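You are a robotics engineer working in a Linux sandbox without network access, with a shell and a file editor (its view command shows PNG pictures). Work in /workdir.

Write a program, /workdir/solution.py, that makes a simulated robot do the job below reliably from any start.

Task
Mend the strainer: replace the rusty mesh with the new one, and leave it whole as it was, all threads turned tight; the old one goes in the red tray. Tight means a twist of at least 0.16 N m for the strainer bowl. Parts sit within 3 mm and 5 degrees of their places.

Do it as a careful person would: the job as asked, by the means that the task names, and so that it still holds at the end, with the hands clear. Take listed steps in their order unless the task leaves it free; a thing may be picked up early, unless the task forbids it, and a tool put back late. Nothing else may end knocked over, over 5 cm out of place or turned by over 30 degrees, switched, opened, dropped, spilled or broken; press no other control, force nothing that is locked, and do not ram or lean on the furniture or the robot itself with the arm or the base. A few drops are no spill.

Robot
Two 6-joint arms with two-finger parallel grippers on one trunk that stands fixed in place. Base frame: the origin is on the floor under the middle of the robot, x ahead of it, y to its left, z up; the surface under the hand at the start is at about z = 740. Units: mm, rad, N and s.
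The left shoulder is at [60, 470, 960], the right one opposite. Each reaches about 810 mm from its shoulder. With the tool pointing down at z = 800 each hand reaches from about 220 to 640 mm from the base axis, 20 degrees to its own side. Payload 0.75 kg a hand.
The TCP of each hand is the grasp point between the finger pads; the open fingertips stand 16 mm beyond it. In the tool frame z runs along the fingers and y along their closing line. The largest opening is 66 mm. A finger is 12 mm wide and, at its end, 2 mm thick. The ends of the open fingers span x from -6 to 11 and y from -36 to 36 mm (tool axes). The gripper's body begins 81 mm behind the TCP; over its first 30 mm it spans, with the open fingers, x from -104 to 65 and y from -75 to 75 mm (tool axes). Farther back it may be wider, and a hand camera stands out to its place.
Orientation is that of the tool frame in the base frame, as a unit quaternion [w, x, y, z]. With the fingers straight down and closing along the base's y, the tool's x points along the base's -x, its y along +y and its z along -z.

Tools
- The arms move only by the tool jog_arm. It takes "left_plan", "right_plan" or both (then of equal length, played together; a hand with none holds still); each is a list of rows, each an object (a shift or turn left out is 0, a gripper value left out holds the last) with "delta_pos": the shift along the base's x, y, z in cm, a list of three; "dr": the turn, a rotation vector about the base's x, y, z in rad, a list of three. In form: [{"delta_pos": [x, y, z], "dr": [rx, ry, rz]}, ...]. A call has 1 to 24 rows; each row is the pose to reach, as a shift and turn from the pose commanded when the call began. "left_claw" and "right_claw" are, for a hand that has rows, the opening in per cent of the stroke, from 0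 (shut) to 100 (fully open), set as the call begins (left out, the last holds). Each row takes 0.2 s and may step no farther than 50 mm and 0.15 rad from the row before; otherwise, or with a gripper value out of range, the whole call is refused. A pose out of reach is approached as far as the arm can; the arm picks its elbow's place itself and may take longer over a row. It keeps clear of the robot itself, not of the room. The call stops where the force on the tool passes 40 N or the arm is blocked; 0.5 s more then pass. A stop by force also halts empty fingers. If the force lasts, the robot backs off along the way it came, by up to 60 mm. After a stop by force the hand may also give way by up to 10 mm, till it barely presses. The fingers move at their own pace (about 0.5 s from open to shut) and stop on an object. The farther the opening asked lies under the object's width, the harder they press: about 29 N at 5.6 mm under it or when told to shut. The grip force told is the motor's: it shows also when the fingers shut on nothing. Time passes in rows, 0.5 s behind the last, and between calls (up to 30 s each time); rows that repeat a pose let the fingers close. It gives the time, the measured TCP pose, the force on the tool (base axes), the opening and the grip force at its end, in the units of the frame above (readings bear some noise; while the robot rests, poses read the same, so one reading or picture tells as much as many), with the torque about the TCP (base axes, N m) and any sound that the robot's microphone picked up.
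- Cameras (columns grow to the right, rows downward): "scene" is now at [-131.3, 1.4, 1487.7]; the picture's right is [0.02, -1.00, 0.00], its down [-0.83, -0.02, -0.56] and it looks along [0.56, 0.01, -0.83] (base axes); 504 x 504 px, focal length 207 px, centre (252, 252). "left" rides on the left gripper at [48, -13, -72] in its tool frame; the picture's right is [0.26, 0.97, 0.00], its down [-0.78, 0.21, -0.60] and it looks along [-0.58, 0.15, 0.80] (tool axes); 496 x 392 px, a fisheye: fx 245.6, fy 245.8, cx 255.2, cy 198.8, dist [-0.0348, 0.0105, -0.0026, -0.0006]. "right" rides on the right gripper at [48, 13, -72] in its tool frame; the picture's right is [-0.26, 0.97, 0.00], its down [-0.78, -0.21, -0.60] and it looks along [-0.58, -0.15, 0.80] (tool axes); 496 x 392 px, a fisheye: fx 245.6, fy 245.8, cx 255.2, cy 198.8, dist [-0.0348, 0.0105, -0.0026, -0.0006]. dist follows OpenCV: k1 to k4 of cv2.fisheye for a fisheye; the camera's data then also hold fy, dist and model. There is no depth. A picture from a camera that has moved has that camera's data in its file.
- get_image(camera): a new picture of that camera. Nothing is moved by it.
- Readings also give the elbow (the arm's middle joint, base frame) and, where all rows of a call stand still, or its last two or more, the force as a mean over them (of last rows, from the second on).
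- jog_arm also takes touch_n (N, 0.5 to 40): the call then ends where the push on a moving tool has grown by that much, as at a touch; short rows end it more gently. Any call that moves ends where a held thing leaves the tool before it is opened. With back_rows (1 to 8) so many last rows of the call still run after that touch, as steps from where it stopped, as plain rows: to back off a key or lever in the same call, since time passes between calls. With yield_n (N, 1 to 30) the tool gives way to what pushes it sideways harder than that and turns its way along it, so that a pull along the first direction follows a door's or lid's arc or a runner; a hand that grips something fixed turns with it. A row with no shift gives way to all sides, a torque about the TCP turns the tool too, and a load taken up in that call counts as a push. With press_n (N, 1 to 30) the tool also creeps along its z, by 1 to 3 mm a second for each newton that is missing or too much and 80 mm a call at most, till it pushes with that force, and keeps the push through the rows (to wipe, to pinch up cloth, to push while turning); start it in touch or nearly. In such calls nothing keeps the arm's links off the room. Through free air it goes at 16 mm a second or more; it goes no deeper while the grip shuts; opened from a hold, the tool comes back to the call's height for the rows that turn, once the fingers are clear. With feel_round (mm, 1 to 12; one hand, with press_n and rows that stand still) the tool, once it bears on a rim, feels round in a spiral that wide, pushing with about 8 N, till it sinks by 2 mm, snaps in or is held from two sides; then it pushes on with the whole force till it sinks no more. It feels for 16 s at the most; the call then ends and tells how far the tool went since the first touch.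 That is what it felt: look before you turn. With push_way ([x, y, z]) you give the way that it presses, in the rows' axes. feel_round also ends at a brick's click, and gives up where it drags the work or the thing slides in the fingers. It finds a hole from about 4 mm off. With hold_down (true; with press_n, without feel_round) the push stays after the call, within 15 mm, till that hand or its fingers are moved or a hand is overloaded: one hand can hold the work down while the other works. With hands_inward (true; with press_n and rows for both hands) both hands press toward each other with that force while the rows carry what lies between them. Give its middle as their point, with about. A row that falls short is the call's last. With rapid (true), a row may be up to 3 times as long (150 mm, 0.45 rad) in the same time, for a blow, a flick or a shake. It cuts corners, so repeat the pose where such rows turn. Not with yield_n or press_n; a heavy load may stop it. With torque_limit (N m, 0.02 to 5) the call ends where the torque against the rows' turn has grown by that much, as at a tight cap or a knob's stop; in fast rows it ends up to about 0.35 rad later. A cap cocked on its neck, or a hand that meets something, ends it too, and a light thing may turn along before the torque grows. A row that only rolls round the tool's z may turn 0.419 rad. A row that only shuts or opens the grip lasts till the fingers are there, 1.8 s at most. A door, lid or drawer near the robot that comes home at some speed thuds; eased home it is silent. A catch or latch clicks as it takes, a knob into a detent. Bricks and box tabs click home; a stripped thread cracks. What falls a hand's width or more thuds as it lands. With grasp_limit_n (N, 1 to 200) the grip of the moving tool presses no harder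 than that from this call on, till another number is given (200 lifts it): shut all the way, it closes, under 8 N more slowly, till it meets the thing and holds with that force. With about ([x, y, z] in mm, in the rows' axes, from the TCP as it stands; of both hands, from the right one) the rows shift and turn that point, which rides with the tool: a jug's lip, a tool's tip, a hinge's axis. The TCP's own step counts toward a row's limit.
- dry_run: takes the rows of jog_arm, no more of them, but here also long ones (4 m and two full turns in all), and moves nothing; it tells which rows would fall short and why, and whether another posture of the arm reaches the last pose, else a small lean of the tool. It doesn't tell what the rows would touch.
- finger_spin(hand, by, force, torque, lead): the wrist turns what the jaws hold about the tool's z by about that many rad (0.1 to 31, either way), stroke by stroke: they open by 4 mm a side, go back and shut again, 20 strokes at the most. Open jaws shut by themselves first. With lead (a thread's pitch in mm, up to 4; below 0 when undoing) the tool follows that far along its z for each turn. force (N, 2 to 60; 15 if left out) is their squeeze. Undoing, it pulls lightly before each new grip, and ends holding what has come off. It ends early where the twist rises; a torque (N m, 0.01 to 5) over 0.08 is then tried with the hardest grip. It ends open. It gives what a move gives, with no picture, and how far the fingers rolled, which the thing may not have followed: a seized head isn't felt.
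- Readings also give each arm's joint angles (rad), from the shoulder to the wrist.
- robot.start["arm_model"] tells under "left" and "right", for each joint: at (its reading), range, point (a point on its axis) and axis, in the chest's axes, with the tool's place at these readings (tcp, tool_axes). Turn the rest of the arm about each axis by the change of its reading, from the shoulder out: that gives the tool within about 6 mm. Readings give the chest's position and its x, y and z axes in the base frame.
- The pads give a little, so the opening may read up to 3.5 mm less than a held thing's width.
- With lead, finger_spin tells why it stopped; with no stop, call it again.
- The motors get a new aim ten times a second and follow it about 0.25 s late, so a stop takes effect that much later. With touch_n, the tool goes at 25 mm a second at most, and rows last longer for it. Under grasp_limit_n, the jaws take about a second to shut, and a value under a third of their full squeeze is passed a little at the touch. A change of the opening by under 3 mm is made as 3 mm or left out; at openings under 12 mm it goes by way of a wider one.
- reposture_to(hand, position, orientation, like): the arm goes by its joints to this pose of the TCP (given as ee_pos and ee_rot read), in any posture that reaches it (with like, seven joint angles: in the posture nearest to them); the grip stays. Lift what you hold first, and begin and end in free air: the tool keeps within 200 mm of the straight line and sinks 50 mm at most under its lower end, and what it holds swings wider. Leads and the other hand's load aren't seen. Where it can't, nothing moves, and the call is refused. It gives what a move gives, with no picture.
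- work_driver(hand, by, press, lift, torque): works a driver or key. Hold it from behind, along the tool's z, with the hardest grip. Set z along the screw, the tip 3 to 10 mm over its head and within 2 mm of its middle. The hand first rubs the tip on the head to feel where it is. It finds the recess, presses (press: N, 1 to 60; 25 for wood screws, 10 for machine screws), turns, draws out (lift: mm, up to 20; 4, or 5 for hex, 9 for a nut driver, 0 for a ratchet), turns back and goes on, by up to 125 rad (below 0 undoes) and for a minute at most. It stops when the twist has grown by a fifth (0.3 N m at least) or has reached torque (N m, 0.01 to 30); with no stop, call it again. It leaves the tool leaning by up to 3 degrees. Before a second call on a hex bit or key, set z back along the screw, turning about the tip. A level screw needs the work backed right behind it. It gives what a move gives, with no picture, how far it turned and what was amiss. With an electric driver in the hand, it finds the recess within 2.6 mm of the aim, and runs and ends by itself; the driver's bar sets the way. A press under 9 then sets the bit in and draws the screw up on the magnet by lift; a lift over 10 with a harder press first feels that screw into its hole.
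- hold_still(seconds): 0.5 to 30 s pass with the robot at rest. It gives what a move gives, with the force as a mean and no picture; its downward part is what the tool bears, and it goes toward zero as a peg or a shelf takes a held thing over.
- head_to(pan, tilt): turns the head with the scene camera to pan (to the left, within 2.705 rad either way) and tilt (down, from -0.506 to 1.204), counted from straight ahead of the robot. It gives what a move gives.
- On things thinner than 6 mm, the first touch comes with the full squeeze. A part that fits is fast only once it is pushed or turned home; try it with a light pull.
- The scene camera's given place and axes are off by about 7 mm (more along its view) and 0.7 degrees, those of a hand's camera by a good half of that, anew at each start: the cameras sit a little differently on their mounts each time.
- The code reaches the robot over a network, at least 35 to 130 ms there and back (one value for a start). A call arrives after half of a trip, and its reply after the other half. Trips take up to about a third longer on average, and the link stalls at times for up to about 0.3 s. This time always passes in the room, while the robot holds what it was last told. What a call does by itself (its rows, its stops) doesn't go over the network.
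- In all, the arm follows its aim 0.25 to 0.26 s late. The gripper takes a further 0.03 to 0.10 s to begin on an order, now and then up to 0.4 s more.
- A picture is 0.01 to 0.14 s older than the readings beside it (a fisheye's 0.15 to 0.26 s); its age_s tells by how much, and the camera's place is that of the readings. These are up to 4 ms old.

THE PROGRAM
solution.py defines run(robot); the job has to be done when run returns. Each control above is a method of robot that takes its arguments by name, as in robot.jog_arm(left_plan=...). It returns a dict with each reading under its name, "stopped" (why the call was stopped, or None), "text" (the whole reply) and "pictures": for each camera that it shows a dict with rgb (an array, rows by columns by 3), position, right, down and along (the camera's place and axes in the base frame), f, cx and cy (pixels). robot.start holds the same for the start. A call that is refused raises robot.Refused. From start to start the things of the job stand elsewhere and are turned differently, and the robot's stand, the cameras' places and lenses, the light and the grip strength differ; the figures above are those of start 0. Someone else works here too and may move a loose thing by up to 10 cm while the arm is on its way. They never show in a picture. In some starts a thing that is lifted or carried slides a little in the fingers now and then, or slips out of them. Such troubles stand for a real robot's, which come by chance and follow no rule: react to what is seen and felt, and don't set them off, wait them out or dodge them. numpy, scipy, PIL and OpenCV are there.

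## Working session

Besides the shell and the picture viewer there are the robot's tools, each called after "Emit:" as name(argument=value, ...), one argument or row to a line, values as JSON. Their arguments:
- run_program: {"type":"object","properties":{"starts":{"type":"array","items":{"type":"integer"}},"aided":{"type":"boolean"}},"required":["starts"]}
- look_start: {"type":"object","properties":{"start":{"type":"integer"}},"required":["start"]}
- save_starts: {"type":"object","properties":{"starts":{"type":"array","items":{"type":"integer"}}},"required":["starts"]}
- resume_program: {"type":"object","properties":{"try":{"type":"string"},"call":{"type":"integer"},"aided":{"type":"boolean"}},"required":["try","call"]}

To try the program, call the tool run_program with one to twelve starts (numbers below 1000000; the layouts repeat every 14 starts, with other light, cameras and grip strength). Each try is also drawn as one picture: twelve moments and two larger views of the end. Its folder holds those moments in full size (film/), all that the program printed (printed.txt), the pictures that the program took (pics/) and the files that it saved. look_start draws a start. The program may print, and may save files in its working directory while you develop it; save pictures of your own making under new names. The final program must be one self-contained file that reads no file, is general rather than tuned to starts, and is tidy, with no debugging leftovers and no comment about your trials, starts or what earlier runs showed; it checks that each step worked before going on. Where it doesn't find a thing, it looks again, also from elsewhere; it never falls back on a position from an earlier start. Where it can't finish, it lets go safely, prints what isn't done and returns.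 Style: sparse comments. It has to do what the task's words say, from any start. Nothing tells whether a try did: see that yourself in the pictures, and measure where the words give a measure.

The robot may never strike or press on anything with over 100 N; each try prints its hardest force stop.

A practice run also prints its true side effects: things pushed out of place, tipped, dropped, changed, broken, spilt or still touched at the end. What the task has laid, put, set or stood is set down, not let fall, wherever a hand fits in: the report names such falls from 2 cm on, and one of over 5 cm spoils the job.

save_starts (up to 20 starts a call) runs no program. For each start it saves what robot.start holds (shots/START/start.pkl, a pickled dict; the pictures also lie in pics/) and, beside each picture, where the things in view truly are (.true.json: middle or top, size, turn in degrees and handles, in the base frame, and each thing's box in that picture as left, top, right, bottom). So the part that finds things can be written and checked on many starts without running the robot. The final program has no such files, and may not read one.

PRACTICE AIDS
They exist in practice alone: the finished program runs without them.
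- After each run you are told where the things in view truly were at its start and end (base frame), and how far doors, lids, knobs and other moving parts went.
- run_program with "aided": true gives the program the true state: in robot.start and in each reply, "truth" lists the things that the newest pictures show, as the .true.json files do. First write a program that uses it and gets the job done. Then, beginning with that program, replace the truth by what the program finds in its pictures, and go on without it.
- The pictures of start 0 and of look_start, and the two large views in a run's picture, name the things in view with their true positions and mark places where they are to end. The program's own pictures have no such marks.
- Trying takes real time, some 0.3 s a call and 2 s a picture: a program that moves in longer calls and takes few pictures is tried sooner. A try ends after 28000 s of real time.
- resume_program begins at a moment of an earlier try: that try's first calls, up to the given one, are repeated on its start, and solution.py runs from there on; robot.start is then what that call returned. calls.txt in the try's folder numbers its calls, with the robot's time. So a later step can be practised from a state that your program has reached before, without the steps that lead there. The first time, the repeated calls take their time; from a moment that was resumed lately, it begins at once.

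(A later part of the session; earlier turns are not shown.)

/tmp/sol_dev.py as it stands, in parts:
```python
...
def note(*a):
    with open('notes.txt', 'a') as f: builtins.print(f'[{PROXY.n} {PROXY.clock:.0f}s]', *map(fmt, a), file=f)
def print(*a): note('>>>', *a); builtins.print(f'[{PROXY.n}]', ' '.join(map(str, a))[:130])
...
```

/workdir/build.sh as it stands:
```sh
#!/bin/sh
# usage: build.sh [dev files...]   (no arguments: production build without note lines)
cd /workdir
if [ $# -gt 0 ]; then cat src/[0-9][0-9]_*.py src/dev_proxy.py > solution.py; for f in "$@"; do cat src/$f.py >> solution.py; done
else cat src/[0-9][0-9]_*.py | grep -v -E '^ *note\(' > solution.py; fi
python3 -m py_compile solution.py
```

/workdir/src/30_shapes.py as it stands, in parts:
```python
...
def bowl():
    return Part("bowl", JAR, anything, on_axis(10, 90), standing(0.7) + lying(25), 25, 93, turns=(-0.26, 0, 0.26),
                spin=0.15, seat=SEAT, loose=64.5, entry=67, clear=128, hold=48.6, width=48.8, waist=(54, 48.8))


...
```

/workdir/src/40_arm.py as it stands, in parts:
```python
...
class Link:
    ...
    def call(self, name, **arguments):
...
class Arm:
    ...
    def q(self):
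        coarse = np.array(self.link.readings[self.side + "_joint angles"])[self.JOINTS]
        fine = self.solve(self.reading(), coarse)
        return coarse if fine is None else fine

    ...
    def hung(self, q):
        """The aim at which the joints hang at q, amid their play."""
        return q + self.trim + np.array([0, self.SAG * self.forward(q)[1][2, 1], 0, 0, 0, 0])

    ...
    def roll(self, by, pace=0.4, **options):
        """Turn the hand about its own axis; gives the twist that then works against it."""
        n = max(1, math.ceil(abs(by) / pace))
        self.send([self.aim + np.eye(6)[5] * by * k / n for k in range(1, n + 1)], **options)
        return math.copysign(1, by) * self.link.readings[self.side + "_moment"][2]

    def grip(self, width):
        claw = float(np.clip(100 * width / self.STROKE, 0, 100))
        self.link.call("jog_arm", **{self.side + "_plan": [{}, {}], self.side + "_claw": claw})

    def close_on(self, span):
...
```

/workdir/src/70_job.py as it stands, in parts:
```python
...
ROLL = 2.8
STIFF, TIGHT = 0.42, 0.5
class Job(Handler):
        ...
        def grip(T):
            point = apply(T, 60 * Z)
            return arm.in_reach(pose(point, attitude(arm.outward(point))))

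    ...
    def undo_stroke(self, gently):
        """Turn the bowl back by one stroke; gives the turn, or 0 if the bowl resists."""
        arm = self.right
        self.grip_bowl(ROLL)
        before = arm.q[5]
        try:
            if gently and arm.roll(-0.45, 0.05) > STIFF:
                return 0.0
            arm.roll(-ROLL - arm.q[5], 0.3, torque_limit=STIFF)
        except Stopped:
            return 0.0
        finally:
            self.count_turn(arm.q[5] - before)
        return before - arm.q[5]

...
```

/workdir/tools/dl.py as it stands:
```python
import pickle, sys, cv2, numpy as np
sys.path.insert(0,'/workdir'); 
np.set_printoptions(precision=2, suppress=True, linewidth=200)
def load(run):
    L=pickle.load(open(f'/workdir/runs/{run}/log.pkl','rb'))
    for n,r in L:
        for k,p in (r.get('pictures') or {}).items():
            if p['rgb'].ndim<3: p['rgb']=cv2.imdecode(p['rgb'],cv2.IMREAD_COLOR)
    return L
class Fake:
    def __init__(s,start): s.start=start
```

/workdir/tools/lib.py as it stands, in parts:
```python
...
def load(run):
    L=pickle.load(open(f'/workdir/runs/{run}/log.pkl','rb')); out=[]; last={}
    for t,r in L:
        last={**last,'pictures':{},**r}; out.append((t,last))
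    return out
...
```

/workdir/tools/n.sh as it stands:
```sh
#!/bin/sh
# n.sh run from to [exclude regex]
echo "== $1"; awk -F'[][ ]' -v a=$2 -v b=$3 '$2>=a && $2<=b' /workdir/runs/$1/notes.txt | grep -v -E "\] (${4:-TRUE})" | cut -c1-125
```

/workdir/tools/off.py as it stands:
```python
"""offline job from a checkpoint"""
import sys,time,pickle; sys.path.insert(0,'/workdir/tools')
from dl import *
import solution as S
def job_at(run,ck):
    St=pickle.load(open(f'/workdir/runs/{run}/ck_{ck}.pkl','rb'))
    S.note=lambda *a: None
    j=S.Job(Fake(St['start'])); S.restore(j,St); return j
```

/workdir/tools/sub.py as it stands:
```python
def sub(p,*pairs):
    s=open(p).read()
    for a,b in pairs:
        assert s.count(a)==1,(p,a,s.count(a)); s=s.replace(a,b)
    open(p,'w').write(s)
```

```bash
cd /workdir && cat > /tmp/t6.py <<'E'
import sys; sys.path.insert(0,'/workdir/tools')
from off import *
run,a,b=sys.argv[1],int(sys.argv[2]),int(sys.argv[3])
L=pickle.load(open(f'/workdir/runs/{run}/log.pkl','rb'))
j=job_at(run,0); arm=j.right
for k in range(a,b):
    n,r=L[k]
    if n!='jog_arm': continue
    kw=r['_call'][1]; j.link.readings.update(r); s=L[k+1][1]['_snap']['arms']['right']; arm.trim=s['trim']
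    last=kw['right_plan'][-1]
    print(k,'rows',len(kw['right_plan']),'claw',kw.get('right_claw','-'),'dp',np.array(last.get('delta_pos',[0,0,0]))*10,'pos',np.array(r['right_ee_pos']),'q7 %.2f'%arm.q[5],'lead',np.round((s['aim']-arm.hung(arm.q))*1e3),'trim',np.round(s['trim']*1e3),'F',r['right_ft_force'])
E
python3 /tmp/t6.py 046_start349 62 100; python3 /tmp/t6.py 046_start340 106 141
```

```text
62 rows 2 claw 100.0 dp [0 0 0] pos [ 499.7 -130.1  863.2] q7 0.05 lead [-3. 14.  7. -2. -5. -4.] trim [ 1. -8.  4. -0. -9.  2.] F [1.9, 1.3, 4.1]
63 rows 7 claw - dp [-0. -0.  0.] pos [ 499.3 -132.6  853.8] q7 2.79 lead [  1.  13. -24.  -5.  27.  10.] trim [ 1. -8.  4. -0. -9.  2.] F [8.3, 6.6, -0.3]
65 rows 4 claw - dp [-0.1  3.2 12.8] pos [ 499.7 -132.1  857.6] q7 2.79 lead [  4.  -9. -10.  -3.  14.   1.] trim [  3.   3. -15.  -1.  14.   2.] F [12.9, 10.3, -4.4]
67 rows 6 claw - dp [ -1.7  -1.4 -12.7] pos [ 497.7 -132.4  858.9] q7 2.79 lead [ 2. 14. -9. -2.  5.  1.] trim [  2.   8. -15.  -1.  15.   1.] F [-14.4, -10.7, -0.8]
69 rows 1 claw - dp [ 0.3 -0.5  4.9] pos [ 497.3 -132.7  858.9] q7 2.79 lead [ 0.  0. -1. -0. -2.  0.] trim [  2.   8. -15.  -1.  15.   1.] F [-7.9, -6.1, -3.5]
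70 rows 2 claw 0.0 dp [0 0 0] pos [ 497.3 -132.8  858.9] q7 2.79 lead [ 0.  1. -1. -0. -1.  0.] trim [  2.   8. -15.  -1.  15.   1.] F [3.8, 1.6, 0.3]
71 rows 9 claw - dp [ 0.  0. -0.] pos [ 498.2 -132.9  858.9] q7 2.36 lead [  2.  -1.   1.  -3.  -1. -12.] trim [  2.   8. -15.  -1.  15.   1.] F [-6.3, -5.7, 0.0]
72 rows 18 claw - dp [-0. -0.  0.] pos [ 496.3 -131.4  860.3] q7 -2.79 lead [ -6.  -3.  10.   9. -15. -18.] trim [  2.   8. -15.  -1.  15.   1.] F [1.4, 0.6, 5.2]
73 rows 2 claw 100.0 dp [0 0 0] pos [ 496.1 -131.4  860.4] q7 -2.79 lead [ -6.  -2.   9.   9. -14. -18.] trim [  2.   8. -15.  -1.  15.   1.] F [2.7, 2.5, 0.5]
74 rows 14 claw - dp [0. 0. 0.] pos [ 496.9 -132.8  851.6] q7 2.77 lead [  0. -16.   6.  -2.  -3.   8.] trim [  2.   8. -15.  -1.  15.   1.] F [17.6, 13.8, -2.5]
76 rows 1 claw - dp [-0.7 -0.3 -7.3] pos [ 496.3 -133.1  849.2] q7 2.78 lead [ -0.   2. -12.   0.  12.  -3.] trim [  2.   8. -15.  -1.  15.   1.] F [13.0, 9.4, -0.5]
77 rows 2 claw 0.0 dp [0 0 0] pos [ 496.2 -133.6  849.3] q7 2.78 lead [ -0.   2. -12.   2.   9.  -3.] trim [  2.   8. -15.  -1.  15.   1.] F [4.0, 2.6, 0.0]
78 rows 19 claw - dp [-0. -0. -0.] pos [ 489.6 -131.7  851.2] q7 -2.79 lead [-13.  -2.   2.  10. -28. -16.] trim [  2.   8. -15.  -1.  15.   1.] F [-1.9, 1.4, 7.7]
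79 rows 2 claw 100.0 dp [0 0 0] pos [ 495.7 -132.5  850.8] q7 -2.80 lead [-5. -3.  2.  8. -5. -7.] trim [  2.   8. -15.  -1.  15.   1.] F [-2.4, -0.7, -0.7]
80 rows 14 claw - dp [0. 0. 0.] pos [ 496.4 -133.3  845.1] q7 2.79 lead [  0. -13.   2.   0.   0.   8.] trim [  2.   8. -15.  -1.  15.   1.] F [16.2, 13.0, -2.5]
82 rows 6 claw - dp [-6.6  1.6  8.5] pos [ 490.6 -131.6  851.9] q7 2.79 lead [  2. -14.   9.  -4.  -4.   3.] trim [  2.   0. -13.  -2.  14.   3.] F [16.6, 13.9, -2.4]
84 rows 1 claw - dp [ 0.7 -0.3 -4.9] pos [ 490.2 -131.4  851.4] q7 2.79 lead [-1.  0. -2. -0.  2. -1.] trim [  2.   0. -13.  -2.  14.   3.] F [5.0, 3.4, -1.8]
85 rows 2 claw 0.0 dp [0 0 0] pos [ 490.7 -131.9  851.4] q7 2.79 lead [ 1. -0. -2.  0.  2. -0.] trim [  2.   0. -13.  -2.  14.   3.] F [3.1, 3.3, 0.2]
86 rows 19 claw - dp [-0.  0.  0.] pos [ 488.1 -131.6  852.7] q7 -2.78 lead [ -8.   1.   1.  15. -12. -20.] trim [  2.   0. -13.  -2.  14.   3.] F [9.5, 8.1, 4.5]
87 rows 2 claw 100.0 dp [0 0 0] pos [ 489.2 -130.5  852.8] q7 -2.79 lead [ -7.   2.  -1.  11.  -2. -12.] trim [  2.   0. -13.  -2.  14.   3.] F [4.7, 3.6, -0.7]
88 rows 14 claw - dp [ 0. -0. -0.] pos [ 491.  -132.1  849.3] q7 2.78 lead [ 1. -6.  3. -1. -1.  9.] trim [  2.   0. -13.  -2.  14.   3.] F [15.5, 12.2, -1.4]
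90 rows 6 claw - dp [-3.3 -0.1  8.3] pos [ 488.9 -131.   856. ] q7 2.78 lead [  2. -14.   9.  -3.  -5.   3.] trim [ 2. -3. -5. -2. 12.  4.] F [17.9, 12.8, -2.4]
92 rows 3 claw - dp [ 0.4 -3.7  0.6] pos [ 486.8 -132.7  856.8] q7 2.78 lead [ -3. -10.   4.  -3.  -1.  -3.] trim [ 2. -1. -9. -3. 14.  2.] F [16.2, 13.3, -1.6]
94 rows 1 claw - dp [-1.2  1.8 -4.2] pos [ 486.6 -133.1  855.6] q7 2.78 lead [-1. -0. -4.  4.  3.  1.] trim [ 2. -1. -9. -3. 14.  2.] F [2.7, 1.5, -2.6]
95 rows 2 claw 0.0 dp [0 0 0] pos [ 487.2 -133.8  855.5] q7 2.78 lead [ 1. -0. -4.  4.  3. -0.] trim [ 2. -1. -9. -3. 14.  2.] F [11.4, 8.8, 0.5]
96 rows 19 claw - dp [ 0. -0.  0.] pos [ 485.6 -129.3  859. ] q7 -2.79 lead [ -8.   2.   4.   6.  -1. -11.] trim [ 2. -1. -9. -3. 14.  2.] F [8.4, 7.1, -0.2]
97 rows 1 claw - dp [-1.3  3.4  2.3] pos [ 485.6 -129.2  859. ] q7 -2.79 lead [-1.  0. -1.  3.  1.  2.] trim [ 2. -1. -9. -3. 14.  2.] F [14.2, 11.5, 2.6]
98 rows 2 claw 100.0 dp [0 0 0] pos [ 485.6 -129.2  859.1] q7 -2.79 lead [-2.  1. -2.  6.  2.  0.] trim [ 2. -1. -9. -3. 14.  2.] F [4.9, 3.4, -1.0]
99 rows 7 claw - dp [ 0. -0.  0.] pos [ 485.  -129.   867.4] q7 -0.01 lead [ -2.  -3.  35.   3. -46.   9.] trim [ 2. -1. -9. -3. 14.  2.] F [-14.4, -10.8, -0.6]
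106 rows 2 claw 100.0 dp [0 0 0] pos [385.  -97.8 856.6] q7 0.03 lead [-2. 13.  5. -0. -0. -0.] trim [-1.  1. -3. -1.  2.  3.] F [0.8, 1.1, 4.0]
107 rows 7 claw - dp [ 0.  0. -0.] pos [ 384.1 -100.4  853. ] q7 2.80 lead [-1.  7.  2.  4. -6.  1.] trim [-1.  1. -3. -1.  2.  3.] F [-4.9, -4.5, 0.7]
109 rows 4 claw - dp [-4.2  1.3 12.6] pos [ 383.2 -100.8  853.9] q7 2.80 lead [  3. -14.   9.   5.  -5.  -3.] trim [  0. -11.   5.   2.  -3.   2.] F [9.3, 10.4, -4.4]
111 rows 3 claw - dp [-1.   0.5  3.6] pos [ 381.8 -100.4  858.5] q7 2.80 lead [  3. -11.   7.   4.  -4.  -2.] trim [  0. -10.   5.   3.  -4.   1.] F [10.4, 11.4, -3.1]
113 rows 1 claw - dp [ 1.8 -1.  -3.4] pos [ 381.4 -100.5  858. ] q7 2.80 lead [-0. -1. -0. -1. -1. -2.] trim [  0. -10.   5.   3.  -4.   1.] F [3.0, 3.5, -3.7]
114 rows 2 claw 0.0 dp [0 0 0] pos [ 381.4 -100.5  857.8] q7 2.80 lead [-0. -1. -1. -1. -0. -2.] trim [  0. -10.   5.   3.  -4.   1.] F [5.7, 7.2, -0.1]
115 rows 9 claw - dp [0. 0. 0.] pos [ 381.8 -100.6  857.9] q7 2.37 lead [  1.   2.  -6.  -2.   7. -17.] trim [  0. -10.   5.   3.  -4.   1.] F [6.0, 6.4, -0.3]
116 rows 18 claw - dp [0. 0. 0.] pos [378.7 -98.5 859.4] q7 -2.81 lead [ -4.   2.  -0.  -9.  -4. -10.] trim [  0. -10.   5.   3.  -4.   1.] F [-0.9, 0.4, -0.7]
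117 rows 2 claw 100.0 dp [0 0 0] pos [379.6 -99.6 859.4] q7 -2.81 lead [-4.  3. -1. -1. -3. -7.] trim [  0. -10.   5.   3.  -4.   1.] F [3.3, 3.2, -0.9]
118 rows 15 claw - dp [-0.  0. -0.] pos [ 380.9 -100.3  858.8] q7 2.79 lead [-1.  2. -3. -2.  1.  7.] trim [  0. -10.   5.   3.  -4.   1.] F [3.4, 3.6, -2.4]
120 rows 4 claw - dp [-6.   0.9 -8.5] pos [378.1 -99.6 855.9] q7 2.79 lead [ 3. 11.  4.  2. -1.  0.] trim [  1. -10.   2.   2.  -3.   0.] F [3.8, 4.1, 1.5]
122 rows 1 claw - dp [2.7 0.5 6.7] pos [ 377.4 -100.5  856.1] q7 2.79 lead [ 1.  1. -2. -1. -3.  1.] trim [  1. -10.   2.   2.  -3.   0.] F [-0.9, -0.5, -2.4]
123 rows 2 claw 0.0 dp [0 0 0] pos [ 378.4 -100.6  856. ] q7 2.79 lead [ 2.  2. -3. -0.  1.  0.] trim [  1. -10.   2.   2.  -3.   0.] F [3.6, 3.0, -0.6]
124 rows 19 claw - dp [ 0.  0. -0.] pos [371.7 -97.7 857.3] q7 -2.79 lead [-11.   4.  -1.  -3. -13. -11.] trim [  1. -10.   2.   2.  -3.   0.] F [1.1, 3.0, 4.0]
125 rows 2 claw 100.0 dp [0 0 0] pos [377.4 -99.4 857.4] q7 -2.80 lead [ 0.  2.  1. -4. -5. -3.] trim [  1. -10.   2.   2.  -3.   0.] F [1.7, 3.2, -1.3]
126 rows 14 claw - dp [ 0. -0.  0.] pos [378.  -99.5 857.4] q7 2.80 lead [-1.  3. -0.  1. -1. -1.] trim [  1. -10.   2.   2.  -3.   0.] F [6.9, 7.3, -2.2]
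128 rows 4 claw - dp [-5.6  2.7  5.5] pos [374.  -96.3 859.1] q7 2.81 lead [  3. -11.   9.  -3.  -4.   2.] trim [  1. -10.   4.   2.  -4.   0.] F [10.2, 11.2, -5.0]
130 rows 1 claw - dp [ 1.2  0.3 -3. ] pos [374.1 -96.1 858.8] q7 2.81 lead [-1. -0. -1.  3.  2. -2.] trim [  1. -10.   4.   2.  -4.   0.] F [9.0, 9.6, -1.5]
131 rows 2 claw 0.0 dp [0 0 0] pos [373.8 -95.9 858.8] q7 2.81 lead [-1.  0. -2.  1.  3. -1.] trim [  1. -10.   4.   2.  -4.   0.] F [2.5, 3.6, -0.4]
132 rows 19 claw - dp [ 0.  0. -0.] pos [373.9 -96.5 860.4] q7 -2.78 lead [  1.   4.  -3.  -2.   1. -17.] trim [  1. -10.   4.   2.  -4.   0.] F [-1.1, -0.3, 0.2]
133 rows 2 claw 100.0 dp [0 0 0] pos [373.7 -96.2 860.3] q7 -2.79 lead [ 1.  4. -2. -5.  1. -9.] trim [  1. -10.   4.   2.  -4.   0.] F [-2.0, -2.6, -0.9]
134 rows 14 claw - dp [ 0. -0.  0.] pos [374.  -96.8 860.2] q7 2.79 lead [ 0.  4. -3.  1.  1.  5.] trim [  1. -10.   4.   2.  -4.   0.] F [1.9, 2.2, -1.4]
136 rows 1 claw - dp [-0.  -0.5  1.1] pos [374.  -96.8 860.2] q7 2.79 lead [-0.  0. -0.  0.  0. -3.] trim [  1. -10.   4.   2.  -4.   0.] F [2.4, 3.6, -1.1]
137 rows 2 claw 0.0 dp [0 0 0] pos [373.6 -96.5 860.2] q7 2.79 lead [-0. -1.  1. -3. -2. -2.] trim [  1. -10.   4.   2.  -4.   0.] F [7.3, 8.4, 0.7]
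138 rows 19 claw - dp [-0. -0.  0.] pos [373.5 -97.  860.8] q7 -2.79 lead [ -1.   0.   1.   0.  -5. -11.] trim [  1. -10.   4.   2.  -4.   0.] F [4.1, 5.2, -0.1]
139 rows 1 claw - dp [-0.5 -0.2  0.6] pos [373.3 -97.2 861.3] q7 -2.79 lead [ 0.  1.  1. -1. -3. -1.] trim [  1. -10.   4.   2.  -4.   0.] F [-3.7, -3.2, 0.0]
140 rows 2 claw 100.0 dp [0 0 0] pos [373.2 -97.1 861.3] q7 -2.79 lead [ 0.  1.  1. -1. -3. -1.] trim [  1. -10.   4.   2.  -4.   0.] F [2.2, 3.7, -2.0]
```

```bash
cd /workdir && python3 - <<'E'
import sys; sys.path.insert(0,'tools')
from sub import sub
sub('src/70_job.py',("""        \"\"\"Turn the bowl back by one stroke; gives the turn, or 0 if the bowl resists.\"\"\"""","""        \"\"\"Turn the bowl back by one stroke; gives the turn, or 0 if the bowl resists.

        Once loose it is held lightly, since a hard grip makes the head walk over the table.
        \"\"\""""),("""            arm.roll(-ROLL - arm.q[5], 0.3, torque_limit=STIFF)
""","""            note("squeeze", self.link.readings["right_finger_force"], arm.width)
            arm.grip(self.bowl.width - 1.3)
            note("squeeze", self.link.readings["right_finger_force"], arm.width)
            arm.roll(-ROLL - arm.q[5], 0.3, torque_limit=STIFF)
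"""))
E
cat > src/x8.py <<'E'
plain_steps = Job.steps
Job.steps = lambda job: plain_steps(job)[:6]
E
cat > src/x9.py <<'E'
RESUME = ('046_start349', 55)
E
./build.sh none x8 x9
```

```text
(no output)
```

Emit:
resume_program(
  try="046_start349",
  call=55,
  aided=true,
)

```text
start 349: the program ran to its end; ended at 207 s after 65 calls; force stops 0; side effects: none; picture: runs/051_start349/film.png
truly, at the start (base frame, mm): strainer head middle [499.0, -131.0, 799.0], turned -59.0 degrees; new mesh middle [403.0, 60.0, 774.0], turned -58.0 degrees; strainer cover middle [499.0, -131.0, 856.0], turned -59.0 degrees; scrap top [468.0, -418.0, 744.0], turned -59.0 degrees; red tray middle [468.0, -418.0, 755.0], turned -59.0 degrees; strainer board middle [457.0, 138.0, 744.0], turned -92.0 degrees
truly, at the end (base frame, mm): strainer head middle [499.0, -131.0, 799.0], turned -59.0 degrees; new mesh middle [403.0, 60.0, 774.0], turned -58.0 degrees; mesh keeper middle [499.0, -131.0, 859.0], turned -59.0 degrees; strainer bowl middle [561.0, -280.0, 786.0], turned 123.0 degrees; strainer cover middle [362.0, -220.0, 798.0], turned -57.0 degrees; rusty mesh middle [499.0, -131.0, 824.0], turned -59.0 degrees; scrap top [468.0, -418.0, 744.0], turned -59.0 degrees; red tray middle [468.0, -418.0, 755.0], turned -59.0 degrees; leaflet middle [784.0, -172.0, 873.0], turned -109.0 degrees; strainer board middle [457.0, 138.0, 744.0], turned -92.0 degrees; purple towel middle [661.0, 418.0, 768.0], its own corners [[627.0, 457.0, 775.0], [599.0, 387.0, 803.0], [750.0, 362.0, 786.0], [752.0, 482.0, 757.0]], 19% lying open; green linen box middle [660.0, 420.0, 775.0], turned -90.0 degrees; teal t-shirt middle [840.0, -613.0, 770.0], its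 own corners (two of the hem, then the upper outer ends) [[786.0, -629.0, 741.0], [798.0, -567.0, 741.0], [822.0, -517.0, 741.0], [885.0, -631.0, 741.0]], the middle of its top edge [828.0, -562.0, 773.0], 21% lying open
```

```bash
cd /workdir && tools/n.sh 051_start349 55 118 'held|rel|align' | cut -c1-100
```

```text
== 051_start349
[55 103s] ===== taking off the bowl
[58 106s] head [ 510.  -131.   739.5] [-0.1  0.5 57.3] 0.733 0.71
[60 108s] head [ 510.5 -130.4  739.2] [-0.3  0.1 57.3] 0.731 0.722
[64 114s] head [ 507.3 -130.7  739.8] [ 0.3 -0.4 57.3] 0.692 0.649
[66 116s] gripped 48.8
[67 119s] squeeze 30.1 48.8
[68 121s] squeeze 7.5 49.4
[69 125s] stroke 5.6 -0.06
[72 130s] head [ 507.5 -131.   740.9] [ 0.2 -0.2 57.3] 0.681 0.645
[74 132s] gripped 49
[74 132s] squeeze 30.4 49
[75 133s] squeeze 10.4 49.6
[76 137s] stroke 5.58 -0.06
[79 143s] head [ 507.7 -130.9  740.3] [ 0.2 -0.2 57.3] 0.703 0.663
[81 146s] gripped 48.8
[81 146s] squeeze 29.7 48.8
[82 147s] squeeze 9 49.4
[83 151s] stroke 5.58 -0.08
[86 157s] head [ 507.6 -131.1  739.8] [ 0.  -0.  57.3] 0.691 0.625
[88 159s] gripped 48.6
[88 159s] squeeze 30 48.6
[89 160s] squeeze 7.4 49.2
[90 165s] stroke 5.57 -0.02
[94 171s] grip bowl 1 0.28 0
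[97 174s] head [ 509.2 -130.4  739.9] [ 0.1  0.1 57.3] 0.733 0.679
[99 176s] head [ 509.  -130.4  739.7] [ 0.2  0.2 57.3] 0.727 0.7
[101 179s] head [ 508.8 -129.6  740.8] [ 0.2 -0.2 57.3] 0.71 0.677
[103 181s] head [ 508.8 -129.7  740.7] [ 0.2 -0.1 57.3] 0.728 0.691
[105 183s] gripped 48.5
[106 183s] head [ 509.2 -130.   740.3] [ 0.3  0.3 57.3] 0.708 0.663
[107 185s] pull 8 3.69
[108 187s] pull 12 6.09
[109 187s] head [ 509.3 -129.8  740. ] [ 0.1  0.1 57.3] 0.772 0.763
[110 190s] lifted 5.6
[110 190s] park [ 570. -280.  740.] 0 0.75 False
[113 198s] down 18 -0.39
[114 199s] down 9 -0.398
[115 201s] down 0 1.09
[116 202s] down -3 3.89
```

```bash
cd /workdir && sed -i 's/arm.grip(self.bowl.width - 1.3)/arm.grip(self.bowl.width - 2)/' src/70_job.py && ./build.sh none x8
```

```text
(no output)
```

Emit:
run_program(
  starts=[340,317,359,352,346,204,357,353],
  aided=true,
)

```text
start 340: the program ran to its end; ended at 302 s after 169 calls; force stops 0; side effects: none; picture: runs/052_start340/film.png
truly, at the start (base frame, mm): strainer head middle [382.0, -98.0, 799.0], turned -92.0 degrees; new mesh middle [252.0, 197.0, 774.0], turned 95.0 degrees; strainer cover middle [382.0, -98.0, 856.0], turned -92.0 degrees; scrap top [266.0, -345.0, 744.0], turned -82.0 degrees; strainer board middle [291.0, 231.0, 744.0], turned -72.0 degrees; leaflet middle [648.0, 69.0, 873.0], turned -109.0 degrees; red tray middle [266.0, -345.0, 755.0], turned -82.0 degrees
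truly, at the end (base frame, mm): strainer head middle [382.0, -98.0, 799.0], turned -92.0 degrees; new mesh middle [417.0, -265.0, 766.0], turned 60.0 degrees; strainer bowl middle [291.0, 51.0, 786.0], turned 127.0 degrees; strainer cover middle [552.0, -268.0, 798.0], turned -119.0 degrees; rusty mesh middle [382.0, -98.0, 824.0], turned -92.0 degrees; scrap top [266.0, -345.0, 744.0], turned -82.0 degrees; strainer board middle [291.0, 231.0, 744.0], turned -72.0 degrees; purple towel middle [511.0, 518.0, 768.0], its own corners [[477.0, 557.0, 775.0], [449.0, 487.0, 803.0], [600.0, 462.0, 786.0], [602.0, 582.0, 757.0]], 19% lying open; green linen box middle [510.0, 520.0, 775.0], turned -90.0 degrees; leaflet middle [648.0, 69.0, 873.0], turned -109.0 degrees; red tray middle [266.0, -345.0, 755.0], turned -82.0 degrees

start 317: the program ran to its end; ended at 285 s after 159 calls; force stops 0; side effects: none; picture: runs/052_start317/film.png
truly, at the start (base frame, mm): strainer head middle [443.0, -48.0, 799.0], turned -118.0 degrees; new mesh middle [411.0, 213.0, 774.0], turned 141.0 degrees; strainer cover middle [443.0, -48.0, 856.0], turned -118.0 degrees; scrap top [453.0, -400.0, 744.0], turned -103.0 degrees; strainer board middle [524.0, 196.0, 744.0], turned -91.0 degrees; red tray middle [453.0, -400.0, 755.0], turned -103.0 degrees
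truly, at the end (base frame, mm): strainer head middle [435.0, -51.0, 799.0], turned -114.0 degrees; new mesh middle [343.0, 37.0, 766.0], turned 118.0 degrees; mesh keeper middle [435.0, -51.0, 859.0], turned -114.0 degrees; strainer bowl middle [383.0, -233.0, 786.0], turned 63.0 degrees; strainer cover middle [563.0, -193.0, 798.0], turned -137.0 degrees; rusty mesh middle [435.0, -50.0, 824.0], turned -114.0 degrees; scrap top [453.0, -400.0, 744.0], turned -103.0 degrees; red tray middle [453.0, -400.0, 755.0], turned -103.0 degrees; strainer board middle [524.0, 196.0, 744.0], turned -91.0 degrees; purple towel middle [661.0, 468.0, 768.0], its own corners [[627.0, 507.0, 775.0], [599.0, 437.0, 803.0], [750.0, 412.0, 786.0], [752.0, 532.0, 757.0]], 19% lying open; green linen box middle [660.0, 470.0, 775.0], turned -90.0 degrees

start 359: the program ran to its end; ended at 257 s after 141 calls; force stops 0; side effects: none; picture: runs/052_start359/film.png
truly, at the start (base frame, mm): strainer head middle [443.0, -48.0, 799.0], turned -118.0 degrees; new mesh middle [411.0, 213.0, 774.0], turned 141.0 degrees; strainer cover middle [443.0, -48.0, 856.0], turned -118.0 degrees; scrap top [453.0, -400.0, 744.0], turned -103.0 degrees; red tray middle [453.0, -400.0, 755.0], turned -103.0 degrees; strainer board middle [524.0, 196.0, 744.0], turned -91.0 degrees
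truly, at the end (base frame, mm): strainer head middle [438.0, -50.0, 799.0], turned -116.0 degrees; new mesh middle [336.0, 22.0, 766.0], turned 119.0 degrees; mesh keeper middle [438.0, -50.0, 859.0], turned -116.0 degrees; strainer bowl middle [374.0, -227.0, 786.0], turned 66.0 degrees; strainer cover middle [552.0, -189.0, 798.0], turned -137.0 degrees; rusty mesh middle [438.0, -50.0, 824.0], turned -116.0 degrees; scrap top [453.0, -400.0, 744.0], turned -103.0 degrees; red tray middle [453.0, -400.0, 755.0], turned -103.0 degrees; strainer board middle [524.0, 196.0, 744.0], turned -91.0 degrees; purple towel middle [661.0, 468.0, 768.0], its own corners [[627.0, 507.0, 775.0], [599.0, 437.0, 803.0], [750.0, 412.0, 786.0], [752.0, 532.0, 757.0]], 19% lying open; green linen box middle [660.0, 470.0, 775.0], turned -90.0 degrees

start 352: the program ran to its end; ended at 259 s after 147 calls; force stops 0; side effects: none; picture: runs/052_start352/film.png
truly, at the start (base frame, mm): strainer head middle [384.0, -101.0, 799.0], turned -143.0 degrees; new mesh middle [358.0, 218.0, 774.0], turned 162.0 degrees; strainer cover middle [384.0, -101.0, 856.0], turned -143.0 degrees; scrap top [376.0, -346.0, 744.0], turned -76.0 degrees; red tray middle [376.0, -346.0, 755.0], turned -76.0 degrees; strainer board middle [466.0, 267.0, 744.0], turned -88.0 degrees; leaflet middle [736.0, -59.0, 873.0], turned -91.0 degrees
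truly, at the end (base frame, mm): strainer head middle [383.0, -101.0, 799.0], turned -143.0 degrees; new mesh middle [329.0, 41.0, 766.0], turned 143.0 degrees; mesh keeper middle [383.0, -101.0, 859.0], turned -143.0 degrees; strainer bowl middle [556.0, -391.0, 786.0], turned 13.0 degrees; strainer cover middle [527.0, -251.0, 798.0], turned -167.0 degrees; rusty mesh middle [383.0, -101.0, 824.0], turned -143.0 degrees; scrap top [376.0, -346.0, 744.0], turned -76.0 degrees; red tray middle [376.0, -346.0, 755.0], turned -76.0 degrees; teal t-shirt middle [790.0, -513.0, 770.0], its own corners (two of the hem, then the upper outer ends) [[736.0, -529.0, 741.0], [748.0, -467.0, 741.0], [772.0, -417.0, 741.0], [835.0, -531.0, 741.0]], the middle of its top edge [778.0, -462.0, 773.0], 21% lying open; strainer board middle [466.0, 267.0, 744.0], turned -88.0 degrees; purple towel middle [611.0, 518.0, 768.0], its own corners [[577.0, 557.0, 775.0], [549.0, 487.0, 803.0], [700.0, 462.0, 786.0], [702.0, 582.0, 757.0]], 19% lying open; green linen box middle [610.0, 520.0, 775.0], turned -90.0 degrees; leaflet middle [736.0, -59.0, 873.0], turned -91.0 degrees; banded pack of pillowcases middle [377.0, -786.0, 897.0], turned -178.0 degrees; banded pack of pillowcases middle [378.0, -786.0, 932.0], turned -178.0 degrees; banded pack of pillowcases middle [378.0, -786.0, 967.0], turned 179.0 degrees

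start 346: the program ran to its end; ended at 268 s after 148 calls; force stops 0; side effects: none; picture: runs/052_start346/film.png
truly, at the start (base frame, mm): strainer head middle [370.0, -12.0, 799.0], turned -114.0 degrees; new mesh middle [373.0, 277.0, 774.0], turned 6.0 degrees; strainer cover middle [370.0, -12.0, 856.0], turned -114.0 degrees; scrap top [419.0, -372.0, 744.0], turned -61.0 degrees; strainer board middle [396.0, 234.0, 744.0], turned -101.0 degrees; red tray middle [419.0, -372.0, 755.0], turned -61.0 degrees
truly, at the end (base frame, mm): strainer head middle [370.0, -12.0, 799.0], turned -114.0 degrees; new mesh middle [308.0, -179.0, 766.0], turned -59.0 degrees; mesh keeper middle [370.0, -12.0, 859.0], turned -114.0 degrees; strainer bowl middle [622.0, -357.0, 786.0], turned 36.0 degrees; strainer cover middle [444.0, -207.0, 769.0], turned -42.0 degrees; rusty mesh middle [370.0, -12.0, 824.0], turned -114.0 degrees; scrap top [419.0, -372.0, 744.0], turned -61.0 degrees; red tray middle [419.0, -372.0, 755.0], turned -61.0 degrees; teal t-shirt middle [790.0, -513.0, 770.0], its own corners (two of the hem, then the upper outer ends) [[736.0, -529.0, 741.0], [749.0, -466.0, 741.0], [772.0, -417.0, 741.0], [835.0, -530.0, 741.0]], the middle of its top edge [778.0, -462.0, 773.0], 21% lying open; strainer board middle [396.0, 234.0, 744.0], turned -101.0 degrees; purple towel middle [611.0, 519.0, 768.0], its own corners [[577.0, 558.0, 775.0], [549.0, 487.0, 803.0], [700.0, 463.0, 786.0], [702.0, 583.0, 757.0]], 19% lying open; green linen box middle [610.0, 520.0, 775.0], turned -90.0 degrees; leaflet middle [751.0, 68.0, 873.0], turned -85.0 degrees
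[72] While taking off the cover: the right arm was stopped: stopped in row 11 (right hand): the held thing left the tool; the commanded

start 204: the program ran to its end; ended at 271 s after 154 calls; force stops 0; side effects: none; picture: runs/052_start204/film.png
truly, at the start (base frame, mm): strainer head middle [377.0, -51.0, 799.0], turned -38.0 degrees; new mesh middle [413.0, 267.0, 774.0], turned 146.0 degrees; strainer cover middle [377.0, -51.0, 856.0], turned -38.0 degrees; scrap top [385.0, -307.0, 744.0], turned -100.0 degrees; red tray middle [385.0, -307.0, 755.0], turned -100.0 degrees; strainer board middle [440.0, 258.0, 744.0], turned -69.0 degrees
truly, at the end (base frame, mm): strainer head middle [377.0, -51.0, 799.0], turned -38.0 degrees; new mesh middle [284.0, -152.0, 766.0], turned 164.0 degrees; strainer bowl middle [284.0, 73.0, 786.0], turned 177.0 degrees; strainer cover middle [529.0, -185.0, 798.0], turned -60.0 degrees; rusty mesh middle [378.0, -51.0, 824.0], turned -38.0 degrees; scrap top [385.0, -307.0, 744.0], turned -100.0 degrees; strainer board middle [440.0, 258.0, 744.0], turned -69.0 degrees; purple towel middle [611.0, 518.0, 768.0], its own corners [[577.0, 557.0, 775.0], [549.0, 487.0, 803.0], [700.0, 462.0, 786.0], [702.0, 582.0, 757.0]], 19% lying open; green linen box middle [610.0, 520.0, 775.0], turned -90.0 degrees; red tray middle [385.0, -307.0, 755.0], turned -100.0 degrees

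start 357: the program ran to its end; ended at 272 s after 167 calls; force stops 0; side effects: none; picture: runs/052_start357/film.png
truly, at the start (base frame, mm): strainer head middle [493.0, -66.0, 799.0], turned -149.0 degrees; new mesh middle [424.0, 264.0, 774.0], turned -14.0 degrees; strainer cover middle [493.0, -66.0, 856.0], turned -149.0 degrees; scrap top [384.0, -363.0, 744.0], turned -111.0 degrees; strainer board middle [476.0, 253.0, 744.0], turned -75.0 degrees; red tray middle [384.0, -363.0, 755.0], turned -111.0 degrees
truly, at the end (base frame, mm): strainer head middle [485.0, -66.0, 799.0], turned -143.0 degrees; new mesh middle [357.0, 14.0, 766.0], turned -41.0 degrees; mesh keeper middle [485.0, -66.0, 859.0], turned -143.0 degrees; strainer bowl middle [336.0, -162.0, 786.0], turned 43.0 degrees; strainer cover middle [573.0, -225.0, 798.0], turned -165.0 degrees; rusty mesh middle [484.0, -65.0, 824.0], turned -143.0 degrees; scrap top [384.0, -363.0, 744.0], turned -111.0 degrees; red tray middle [384.0, -363.0, 755.0], turned -111.0 degrees; strainer board middle [476.0, 253.0, 744.0], turned -75.0 degrees; purple towel middle [611.0, 518.0, 768.0], its own corners [[577.0, 557.0, 775.0], [549.0, 487.0, 803.0], [700.0, 462.0, 786.0], [702.0, 582.0, 757.0]], 19% lying open; green linen box middle [610.0, 520.0, 775.0], turned -90.0 degrees

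start 353: the program ran to its end; ended at 279 s after 174 calls; force stops 0; side effects: none; picture: runs/052_start353/film.png
truly, at the start (base frame, mm): strainer head middle [392.0, -11.0, 799.0], turned -121.0 degrees; new mesh middle [288.0, 210.0, 754.0], turned -82.0 degrees; strainer cover middle [392.0, -11.0, 856.0], turned -121.0 degrees; scrap top [351.0, -342.0, 744.0], turned -57.0 degrees; red tray middle [351.0, -342.0, 755.0], turned -57.0 degrees; strainer board middle [438.0, 260.0, 744.0], turned -82.0 degrees; leaflet middle [745.0, 0.0, 873.0], turned -96.0 degrees
truly, at the end (base frame, mm):
```

```bash
cd /workdir; for r in runs/052_*; do echo $r $(grep squeeze $r/notes.txt | awk '{printf "%s ", $4}') '|' $(grep stroke $r/notes.txt | awk '{printf "%s/%s ", $4,$5}') '|' $(grep -c '>>>' $r/notes.txt); done; cat > /tmp/t7.py <<'E'
import sys,pickle,numpy as np
for run in sys.argv[1:]:
    L=pickle.load(open(f'/workdir/runs/{run}/log.pkl','rb')); last=None; print(run)
    for k,(n,r) in enumerate(L):
        for t in r.get('truth') or []:
            if t['name']=='strainer head':
                c=np.r_[t['centre'][:2],t['yaw']]
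                if last is not None and np.abs(c-last[1]).max()>1.1: print('  ',last[0],'->',k,np.round(c-last[1],1))
                last=(k,c)
E
python3 /tmp/t7.py 052_start317 052_start359 052_start357 052_start353; for r in 317 359 357; do grep -E '=====|stroke|pull|heard' runs/052_start$r/notes.txt | tail -n +5 | cut -c1-60 | tr '\n' ';'; echo; done
```

```text
runs/052_start204 29.3 10 28.9 10 28.9 7.3 28.7 10.1 | 5.59/-0.09 5.58/-0.05 5.58/-0.07 5.59/0.01 | 0
runs/052_start317 29.9 12.1 29.8 13.1 30.1 15 29.7 16.1 | 5.6/-0.03 5.57/-0.04 5.59/-0.02 5.58/-0.01 | 0
runs/052_start340 33.1 11.5 32.8 14.7 32.9 12 33.1 8.3 | 5.61/-0.04 5.59/-0.02 5.59/-0.1 5.58/-0.09 | 0
runs/052_start346 33.2 8 33.3 11.6 32.7 11.1 33.5 11.8 | 5.59/-0.05 5.59/-0.06 5.59/-0.06 5.6/0 | 1
runs/052_start352 32.6 11 33.1 11.1 33.1 14.3 33 17.3 | 5.6/0 5.58/-0.07 5.58/-0.11 5.58/-0.03 | 0
runs/052_start353 32.4 14.1 32.5 11.4 32.7 14.8 32.2 14.8 | 5.61/-0.08 5.59/-0.1 5.57/-0.03 5.6/-0.01 | 0
runs/052_start357 32.8 14.5 33 17.4 32.6 17.4 32.9 16.9 | 5.59/-0.04 5.58/-0.01 5.59/-0.08 5.59/-0.02 | 0
runs/052_start359 33.1 8.5 32.7 11.9 33.4 11.6 33.1 11.3 | 5.59/-0.02 5.58/-0.03 5.59/-0.05 5.59/0.01 | 0
052_start317
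   98 -> 99 [-3. -1.  1.]
   120 -> 121 [-3. -1.  1.]
052_start359
   90 -> 91 [-2. -1.  1.]
052_start357
   108 -> 109 [-3.  0.  2.]
   128 -> 129 [-6.  0.  4.]
052_start353
[49 118s] ===== taking off the cover;[67 140s] pull 3.5 0.0886;[68 142s] !! {'heard': 'pop'};[68 142s] pull 6 6.67;[81 164s] ===== taking off the bowl;[99 192s] stroke 5.6 -0.03;[110 209s] stroke 5.57 -0.04;[121 226s] stroke 5.59 -0.02;[130 242s] stroke 5.58 -0.01;[147 264s] pull 8 4.39;[148 266s] pull 12 7.3;[159 284s] ===== end;
[48 111s] ===== taking off the cover;[60 128s] pull 3.5 0.0982;[61 130s] pull 6 0.198;[62 131s] !! {'heard': 'pop'};[62 131s] pull 8.5 8.54;[75 153s] ===== taking off the bowl;[91 177s] stroke 5.59 -0.02;[100 192s] stroke 5.58 -0.03;[107 204s] stroke 5.59 -0.05;[114 217s] stroke 5.59 0.01;[129 237s] pull 8 2.05;[130 239s] pull 12 5.64;[141 257s] ===== end;
[54 107s] ===== taking off the cover;[74 130s] pull 3.5 0.102;[75 131s] pull 6 0.203;[76 132s] pull 8.5 0.204;[77 133s] pull 11 0.304;[78 134s] !! {'heard': 'pop'};[78 134s] pull 13.5 13.3;[91 157s] ===== taking off the bowl;[109 184s] stroke 5.59 -0.04;[116 196s] stroke 5.58 -0.01;[129 214s] stroke 5.59 -0.08;[138 229s] stroke 5.59 -0.02;[155 250s] pull 8 2.13;[156 252s] pull 12 6.35;[167 272s] ===== end;
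```

```bash
cd /workdir && python3 - <<'E'
import sys; sys.path.insert(0,'tools')
from sub import sub
sub('src/70_job.py',("arm.grip(self.bowl.width - 2)","arm.grip(0, squeeze=9)"))
sub('src/40_arm.py',("""    def grip(self, width):
        claw = float(np.clip(100 * width / self.STROKE, 0, 100))
        self.link.call("jog_arm", **{self.side + "_plan": [{}, {}], self.side + "_claw": claw})
""","""    def grip(self, width, squeeze=200):
        claw = float(np.clip(100 * width / self.STROKE, 0, 100))
        self.link.call("jog_arm", **{self.side + "_plan": [{}, {}], self.side + "_claw": claw}, grasp_limit_n=squeeze)
"""))
E
python3 /tmp/t6.py 052_start357 100 141 | cut -c1-170; echo "RESUME = ('052_start357', 91)" > src/x9.py; ./build.sh none x8 x9
```

```text
101 rows 6 claw - dp [-0.5 -5.8  6.1] pos [491.8 -67.  852.5] q7 2.79 lead [ -0. -20.  30.  -4. -14.  -2.] trim [ -1. -15.  15.   3. -15.   2.] F [21.0, 19.0, -0.8]
103 rows 6 claw - dp [-1.6  4.   6.8] pos [491.2 -64.2 859.9] q7 2.80 lead [  2. -14.  16.  -3.  -5.   2.] trim [ -1. -15.  15.   3. -15.   2.] F [21.8, 20.3, -0.7]
105 rows 1 claw - dp [ 1.4  0.1 -3.1] pos [492.  -63.9 859.9] q7 2.80 lead [ 1.  1. -1. -1.  5.  1.] trim [ -1. -15.  15.   3. -15.   2.] F [17.9, 17.0, 0.7]
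106 rows 2 claw 0.0 dp [0 0 0] pos [492.3 -64.3 859.9] q7 2.80 lead [ 2.  1. -3. -1.  6.  5.] trim [ -1. -15.  15.   3. -15.   2.] F [-7.5, -8.9, -1.7]
107 rows 9 claw - dp [ 0. -0. -0.] pos [492.5 -64.5 860.1] q7 2.36 lead [ 4. -1.  3. -5.  2. -9.] trim [ -1. -15.  15.   3. -15.   2.] F [-15.8, -16.4, -4.1]
108 rows 2 claw 70.9090909090909 dp [0 0 0] pos [492.5 -64.5 860.1] q7 2.36 lead [ 4. -5. 10. -5. -4. -6.] trim [ -1. -15.  15.   3. -15.   2.] F [-18.9, -18.4, -4.3]
109 rows 18 claw - dp [0. 0. 0.] pos [489.3 -63.1 861.6] q7 -2.80 lead [ -4.  -1.   8.   2. -11.  -8.] trim [ -1. -15.  15.   3. -15.   2.] F [-3.9, -4.0, 0.4]
110 rows 2 claw 100.0 dp [0 0 0] pos [491.5 -61.  861. ] q7 -2.80 lead [-4. -3.  9.  1.  4. -6.] trim [ -1. -15.  15.   3. -15.   2.] F [17.1, 16.0, 0.9]
111 rows 14 claw - dp [ 0. -0.  0.] pos [490.6 -62.9 857. ] q7 2.79 lead [-0. -2. -5. -6.  9.  4.] trim [ -1. -15.  15.   3. -15.   2.] F [5.1, 5.7, -3.5]
113 rows 1 claw - dp [-0.5  1.4 -2.9] pos [490.8 -63.5 857. ] q7 2.79 lead [ 0. -2.  4.  2. -4. -2.] trim [ -1. -15.  15.   3. -15.   2.] F [7.5, 7.7, -1.5]
114 rows 2 claw 0.0 dp [0 0 0] pos [490.7 -63.  857.1] q7 2.79 lead [ 1. -3.  6. -2. -5. -2.] trim [ -1. -15.  15.   3. -15.   2.] F [-20.2, -19.4, -4.2]
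115 rows 2 claw 70.9090909090909 dp [0 0 0] pos [490.9 -62.9 857. ] q7 2.79 lead [ 1. -1.  2. -2. -1. -2.] trim [ -1. -15.  15.   3. -15.   2.] F [18.8, 17.4, 1.7]
116 rows 19 claw - dp [ 0. -0.  0.] pos [490.7 -62.7 858.7] q7 -2.79 lead [ -0.   1.   3.   0.  -3. -10.] trim [ -1. -15.  15.   3. -15.   2.] F [11.5, 10.3, -0.8]
117 rows 2 claw 100.0 dp [0 0 0] pos [491.1 -62.1 861.3] q7 -2.80 lead [-0.  0. 13. -1. -9. -4.] trim [ -1. -15.  15.   3. -15.   2.] F [-10.7, -10.5, -2.8]
118 rows 14 claw - dp [-0.  0.  0.] pos [492.2 -59.9 863.5] q7 2.79 lead [-0.  3. 16. -5. -1.  6.] trim [ -1. -15.  15.   3. -15.   2.] F [5.8, 5.3, 0.0]
120 rows 6 claw - dp [-2.2 -0.6 -9.6] pos [490.6 -61.5 854.1] q7 2.80 lead [ 2. 11.  5. -4. -0.  0.] trim [ -1. -15.  13.   1.  -6.   1.] F [-2.1, -1.7, -1.7]
122 rows 4 claw - dp [ 3.9 -1.1 19. ] pos [492.3 -63.5 860.3] q7 2.79 lead [ -1. -11.  -4.  -4.   0.   2.] trim [  1. -15.  15.  -1. -11.   3.] F [8.8, 8.1, -4.5]
124 rows 4 claw - dp [ -5.7  -0.2 -19.9] pos [486.5 -64.6 847.7] q7 2.80 lead [  1.  13. -10.  -2.  -0.   0.] trim [ -0. -13.  -8.  -0.   6.   1.] F [16.2, 15.9, 0.3]
126 rows 1 claw - dp [-0.6 -0.7  4.7] pos [486.1 -65.4 846.9] q7 2.80 lead [ 0. -4.  5.  1. -7.  0.] trim [ -0. -13.  -8.  -0.   6.   1.] F [20.9, 18.3, -2.9]
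127 rows 2 claw 0.0 dp [0 0 0] pos [487.7 -69.1 846.9] q7 2.80 lead [ 6.  0. -4.  2. -7. -1.] trim [ -0. -13.  -8.  -0.   6.   1.] F [-11.9, -12.0, -5.0]
128 rows 2 claw 70.9090909090909 dp [0 0 0] pos [487.7 -69.1 846.9] q7 2.80 lead [ 6.  0. -4.  2. -7.  2.] trim [ -0. -13.  -8.  -0.   6.   1.] F [-6.5, -6.3, -4.2]
129 rows 19 claw - dp [-0. -0. -0.] pos [479.5 -65.3 850.1] q7 -2.79 lead [ -5.  -3.  14.  -6. -41.  -7.] trim [ -0. -13.  -8.  -0.   6.   1.] F [-19.6, -16.9, -5.8]
130 rows 2 claw 100.0 dp [0 0 0] pos [485.  -63.  850.6] q7 -2.80 lead [ -3.  -2.  13.  -2. -13.  -1.] trim [ -0. -13.  -8.  -0.   6.   1.] F [14.4, 14.2, -2.1]
131 rows 14 claw - dp [ 0. -0.  0.] pos [486.8 -62.8 860.4] q7 2.79 lead [ -2.   6.  31.  -0. -28.   5.] trim [ -0. -13.  -8.  -0.   6.   1.] F [-15.0, -14.0, -1.4]
133 rows 6 claw - dp [-2.3  1.9 13.6] pos [485.4 -63.8 861.1] q7 2.80 lead [  2. -12.   9.   0.  -5.   2.] trim [ -0. -14.   9.   0. -11.   1.] F [20.8, 20.4, -1.6]
135 rows 1 claw - dp [ 0.9 -1.2 -4.5] pos [485.  -64.3 859.5] q7 2.80 lead [  0.   4. -14.   0.  10.  -0.] trim [ -0. -14.   9.   0. -11.   1.] F [2.8, 3.5, -2.6]
136 rows 2 claw 0.0 dp [0 0 0] pos [484.6 -64.3 859.5] q7 2.80 lead [-0.  1. -6. -1.  2. -0.] trim [ -0. -14.   9.   0. -11.   1.] F [-6.1, -6.7, -1.3]
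137 rows 2 claw 70.9090909090909 dp [0 0 0] pos [484.5 -64.3 859.5] q7 2.80 lead [-0.  1. -8. -1.  2. -0.] trim [ -0. -14.   9.   0. -11.   1.] F [-7.7, -5.2, -0.8]
138 rows 19 claw - dp [-0.  0.  0.] pos [485.2 -62.5 867. ] q7 -2.80 lead [ -1.  22. -23.  -3.  18.  -3.] trim [ -0. -14.   9.   0. -11.   1.] F [10.4, 9.7, 1.7]
139 rows 1 claw - dp [-0.4  1.1  6. ] pos [484.9 -62.9 864.5] q7 -2.80 lead [-0. -1. -6.  1.  4.  2.] trim [ -0. -14.   9.   0. -11.   1.] F [16.1, 15.6, -1.0]
140 rows 2 claw 100.0 dp [0 0 0] pos [483.3 -63.3 861.7] q7 -2.80 lead [  1.  -1. -15.  -8.   7.   4.] trim [ -0. -14.   9.   0. -11.   1.] F [4.5, 4.9, -5.6]
```

Emit:
resume_program(
  try="052_start357",
  call=91,
  aided=true,
)

```text
start 357: the program ran to its end; ended at 267 s after 71 calls; force stops 0; side effects: none; picture: runs/053_start357/film.png
truly, at the start (base frame, mm): strainer head middle [493.0, -66.0, 799.0], turned -149.0 degrees; new mesh middle [424.0, 264.0, 774.0], turned -14.0 degrees; strainer cover middle [493.0, -66.0, 856.0], turned -149.0 degrees; scrap top [384.0, -363.0, 744.0], turned -111.0 degrees; strainer board middle [476.0, 253.0, 744.0], turned -75.0 degrees; red tray middle [384.0, -363.0, 755.0], turned -111.0 degrees
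truly, at the end (base frame, mm): strainer head middle [487.0, -65.0, 799.0], turned -146.0 degrees; new mesh middle [357.0, 14.0, 766.0], turned -41.0 degrees; mesh keeper middle [487.0, -65.0, 859.0], turned -146.0 degrees; strainer bowl middle [336.0, -162.0, 786.0], turned 36.0 degrees; strainer cover middle [573.0, -225.0, 798.0], turned -165.0 degrees; rusty mesh middle [487.0, -65.0, 824.0], turned -146.0 degrees; scrap top [384.0, -363.0, 744.0], turned -111.0 degrees; red tray middle [384.0, -363.0, 755.0], turned -111.0 degrees; strainer board middle [476.0, 253.0, 744.0], turned -75.0 degrees; purple towel middle [611.0, 518.0, 768.0], its own corners [[577.0, 557.0, 775.0], [549.0, 487.0, 803.0], [700.0, 462.0, 786.0], [702.0, 582.0, 757.0]], 19% lying open; green linen box middle [610.0, 520.0, 775.0], turned -90.0 degrees
```

```bash
cd /workdir && tools/n.sh 053_start357 91 150 'held|rel|head' | cut -c1-80;  python3 /tmp/t7.py 053_start357
```

```text
== 053_start357
[91 157s] ===== taking off the bowl
[94 161s] align [  0.4   0.4 -16.9] 0.421
[96 163s] align [-1.5 -0.4 -4. ] 0.776
[100 170s] align [-1.4 -5.7 -1.3] 0.495
[102 172s] align [0.2 1.3 6.7] 1.56
[104 174s] gripped 48.4
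[105 177s] squeeze 33.3 48.4
[106 178s] squeeze 11.5 49
[107 182s] stroke 5.59 -0.05
[110 187s] align [-0.8 -0.2 -5.2] 1.02
[112 189s] gripped 48.7
[112 189s] squeeze 33.3 48.7
[113 190s] squeeze 11.8 49.3
[114 195s] stroke 5.59 -0.05
[117 199s] align [ -1.9  -1.4 -14.9] 0.481
[119 202s] align [-1.8 -0.4 -2.5] 0.226
[121 204s] align [-0.3 -0.8  0.5] 0.225
[123 206s] gripped 48.7
[123 206s] squeeze 32.9 48.7
[124 207s] squeeze 11 49.3
[125 212s] stroke 5.59 0
[128 216s] align [-1.6  3.4  4.5] 0.368
[130 218s] align [ 0.6 -0.8 -3.1] 0.727
[132 221s] gripped 48.7
[132 221s] squeeze 33.2 48.7
[133 222s] squeeze 11.4 49
[134 226s] stroke 5.59 0
[138 233s] grip bowl 1 0.28 0
[141 236s] align [-0.4  1.5 -8.3] 0.446
[143 239s] align [-1.7 -2.3 -3.7] 0.233
[145 241s] align [-0.3  1.7  5.1] 0.445
[147 243s] align [1.  0.6 0.8] 0.342
[149 246s] gripped 48.4
053_start357
   33 -> 34 [-4.  0.  2.]
   42 -> 43 [-2.  1.  1.]
```

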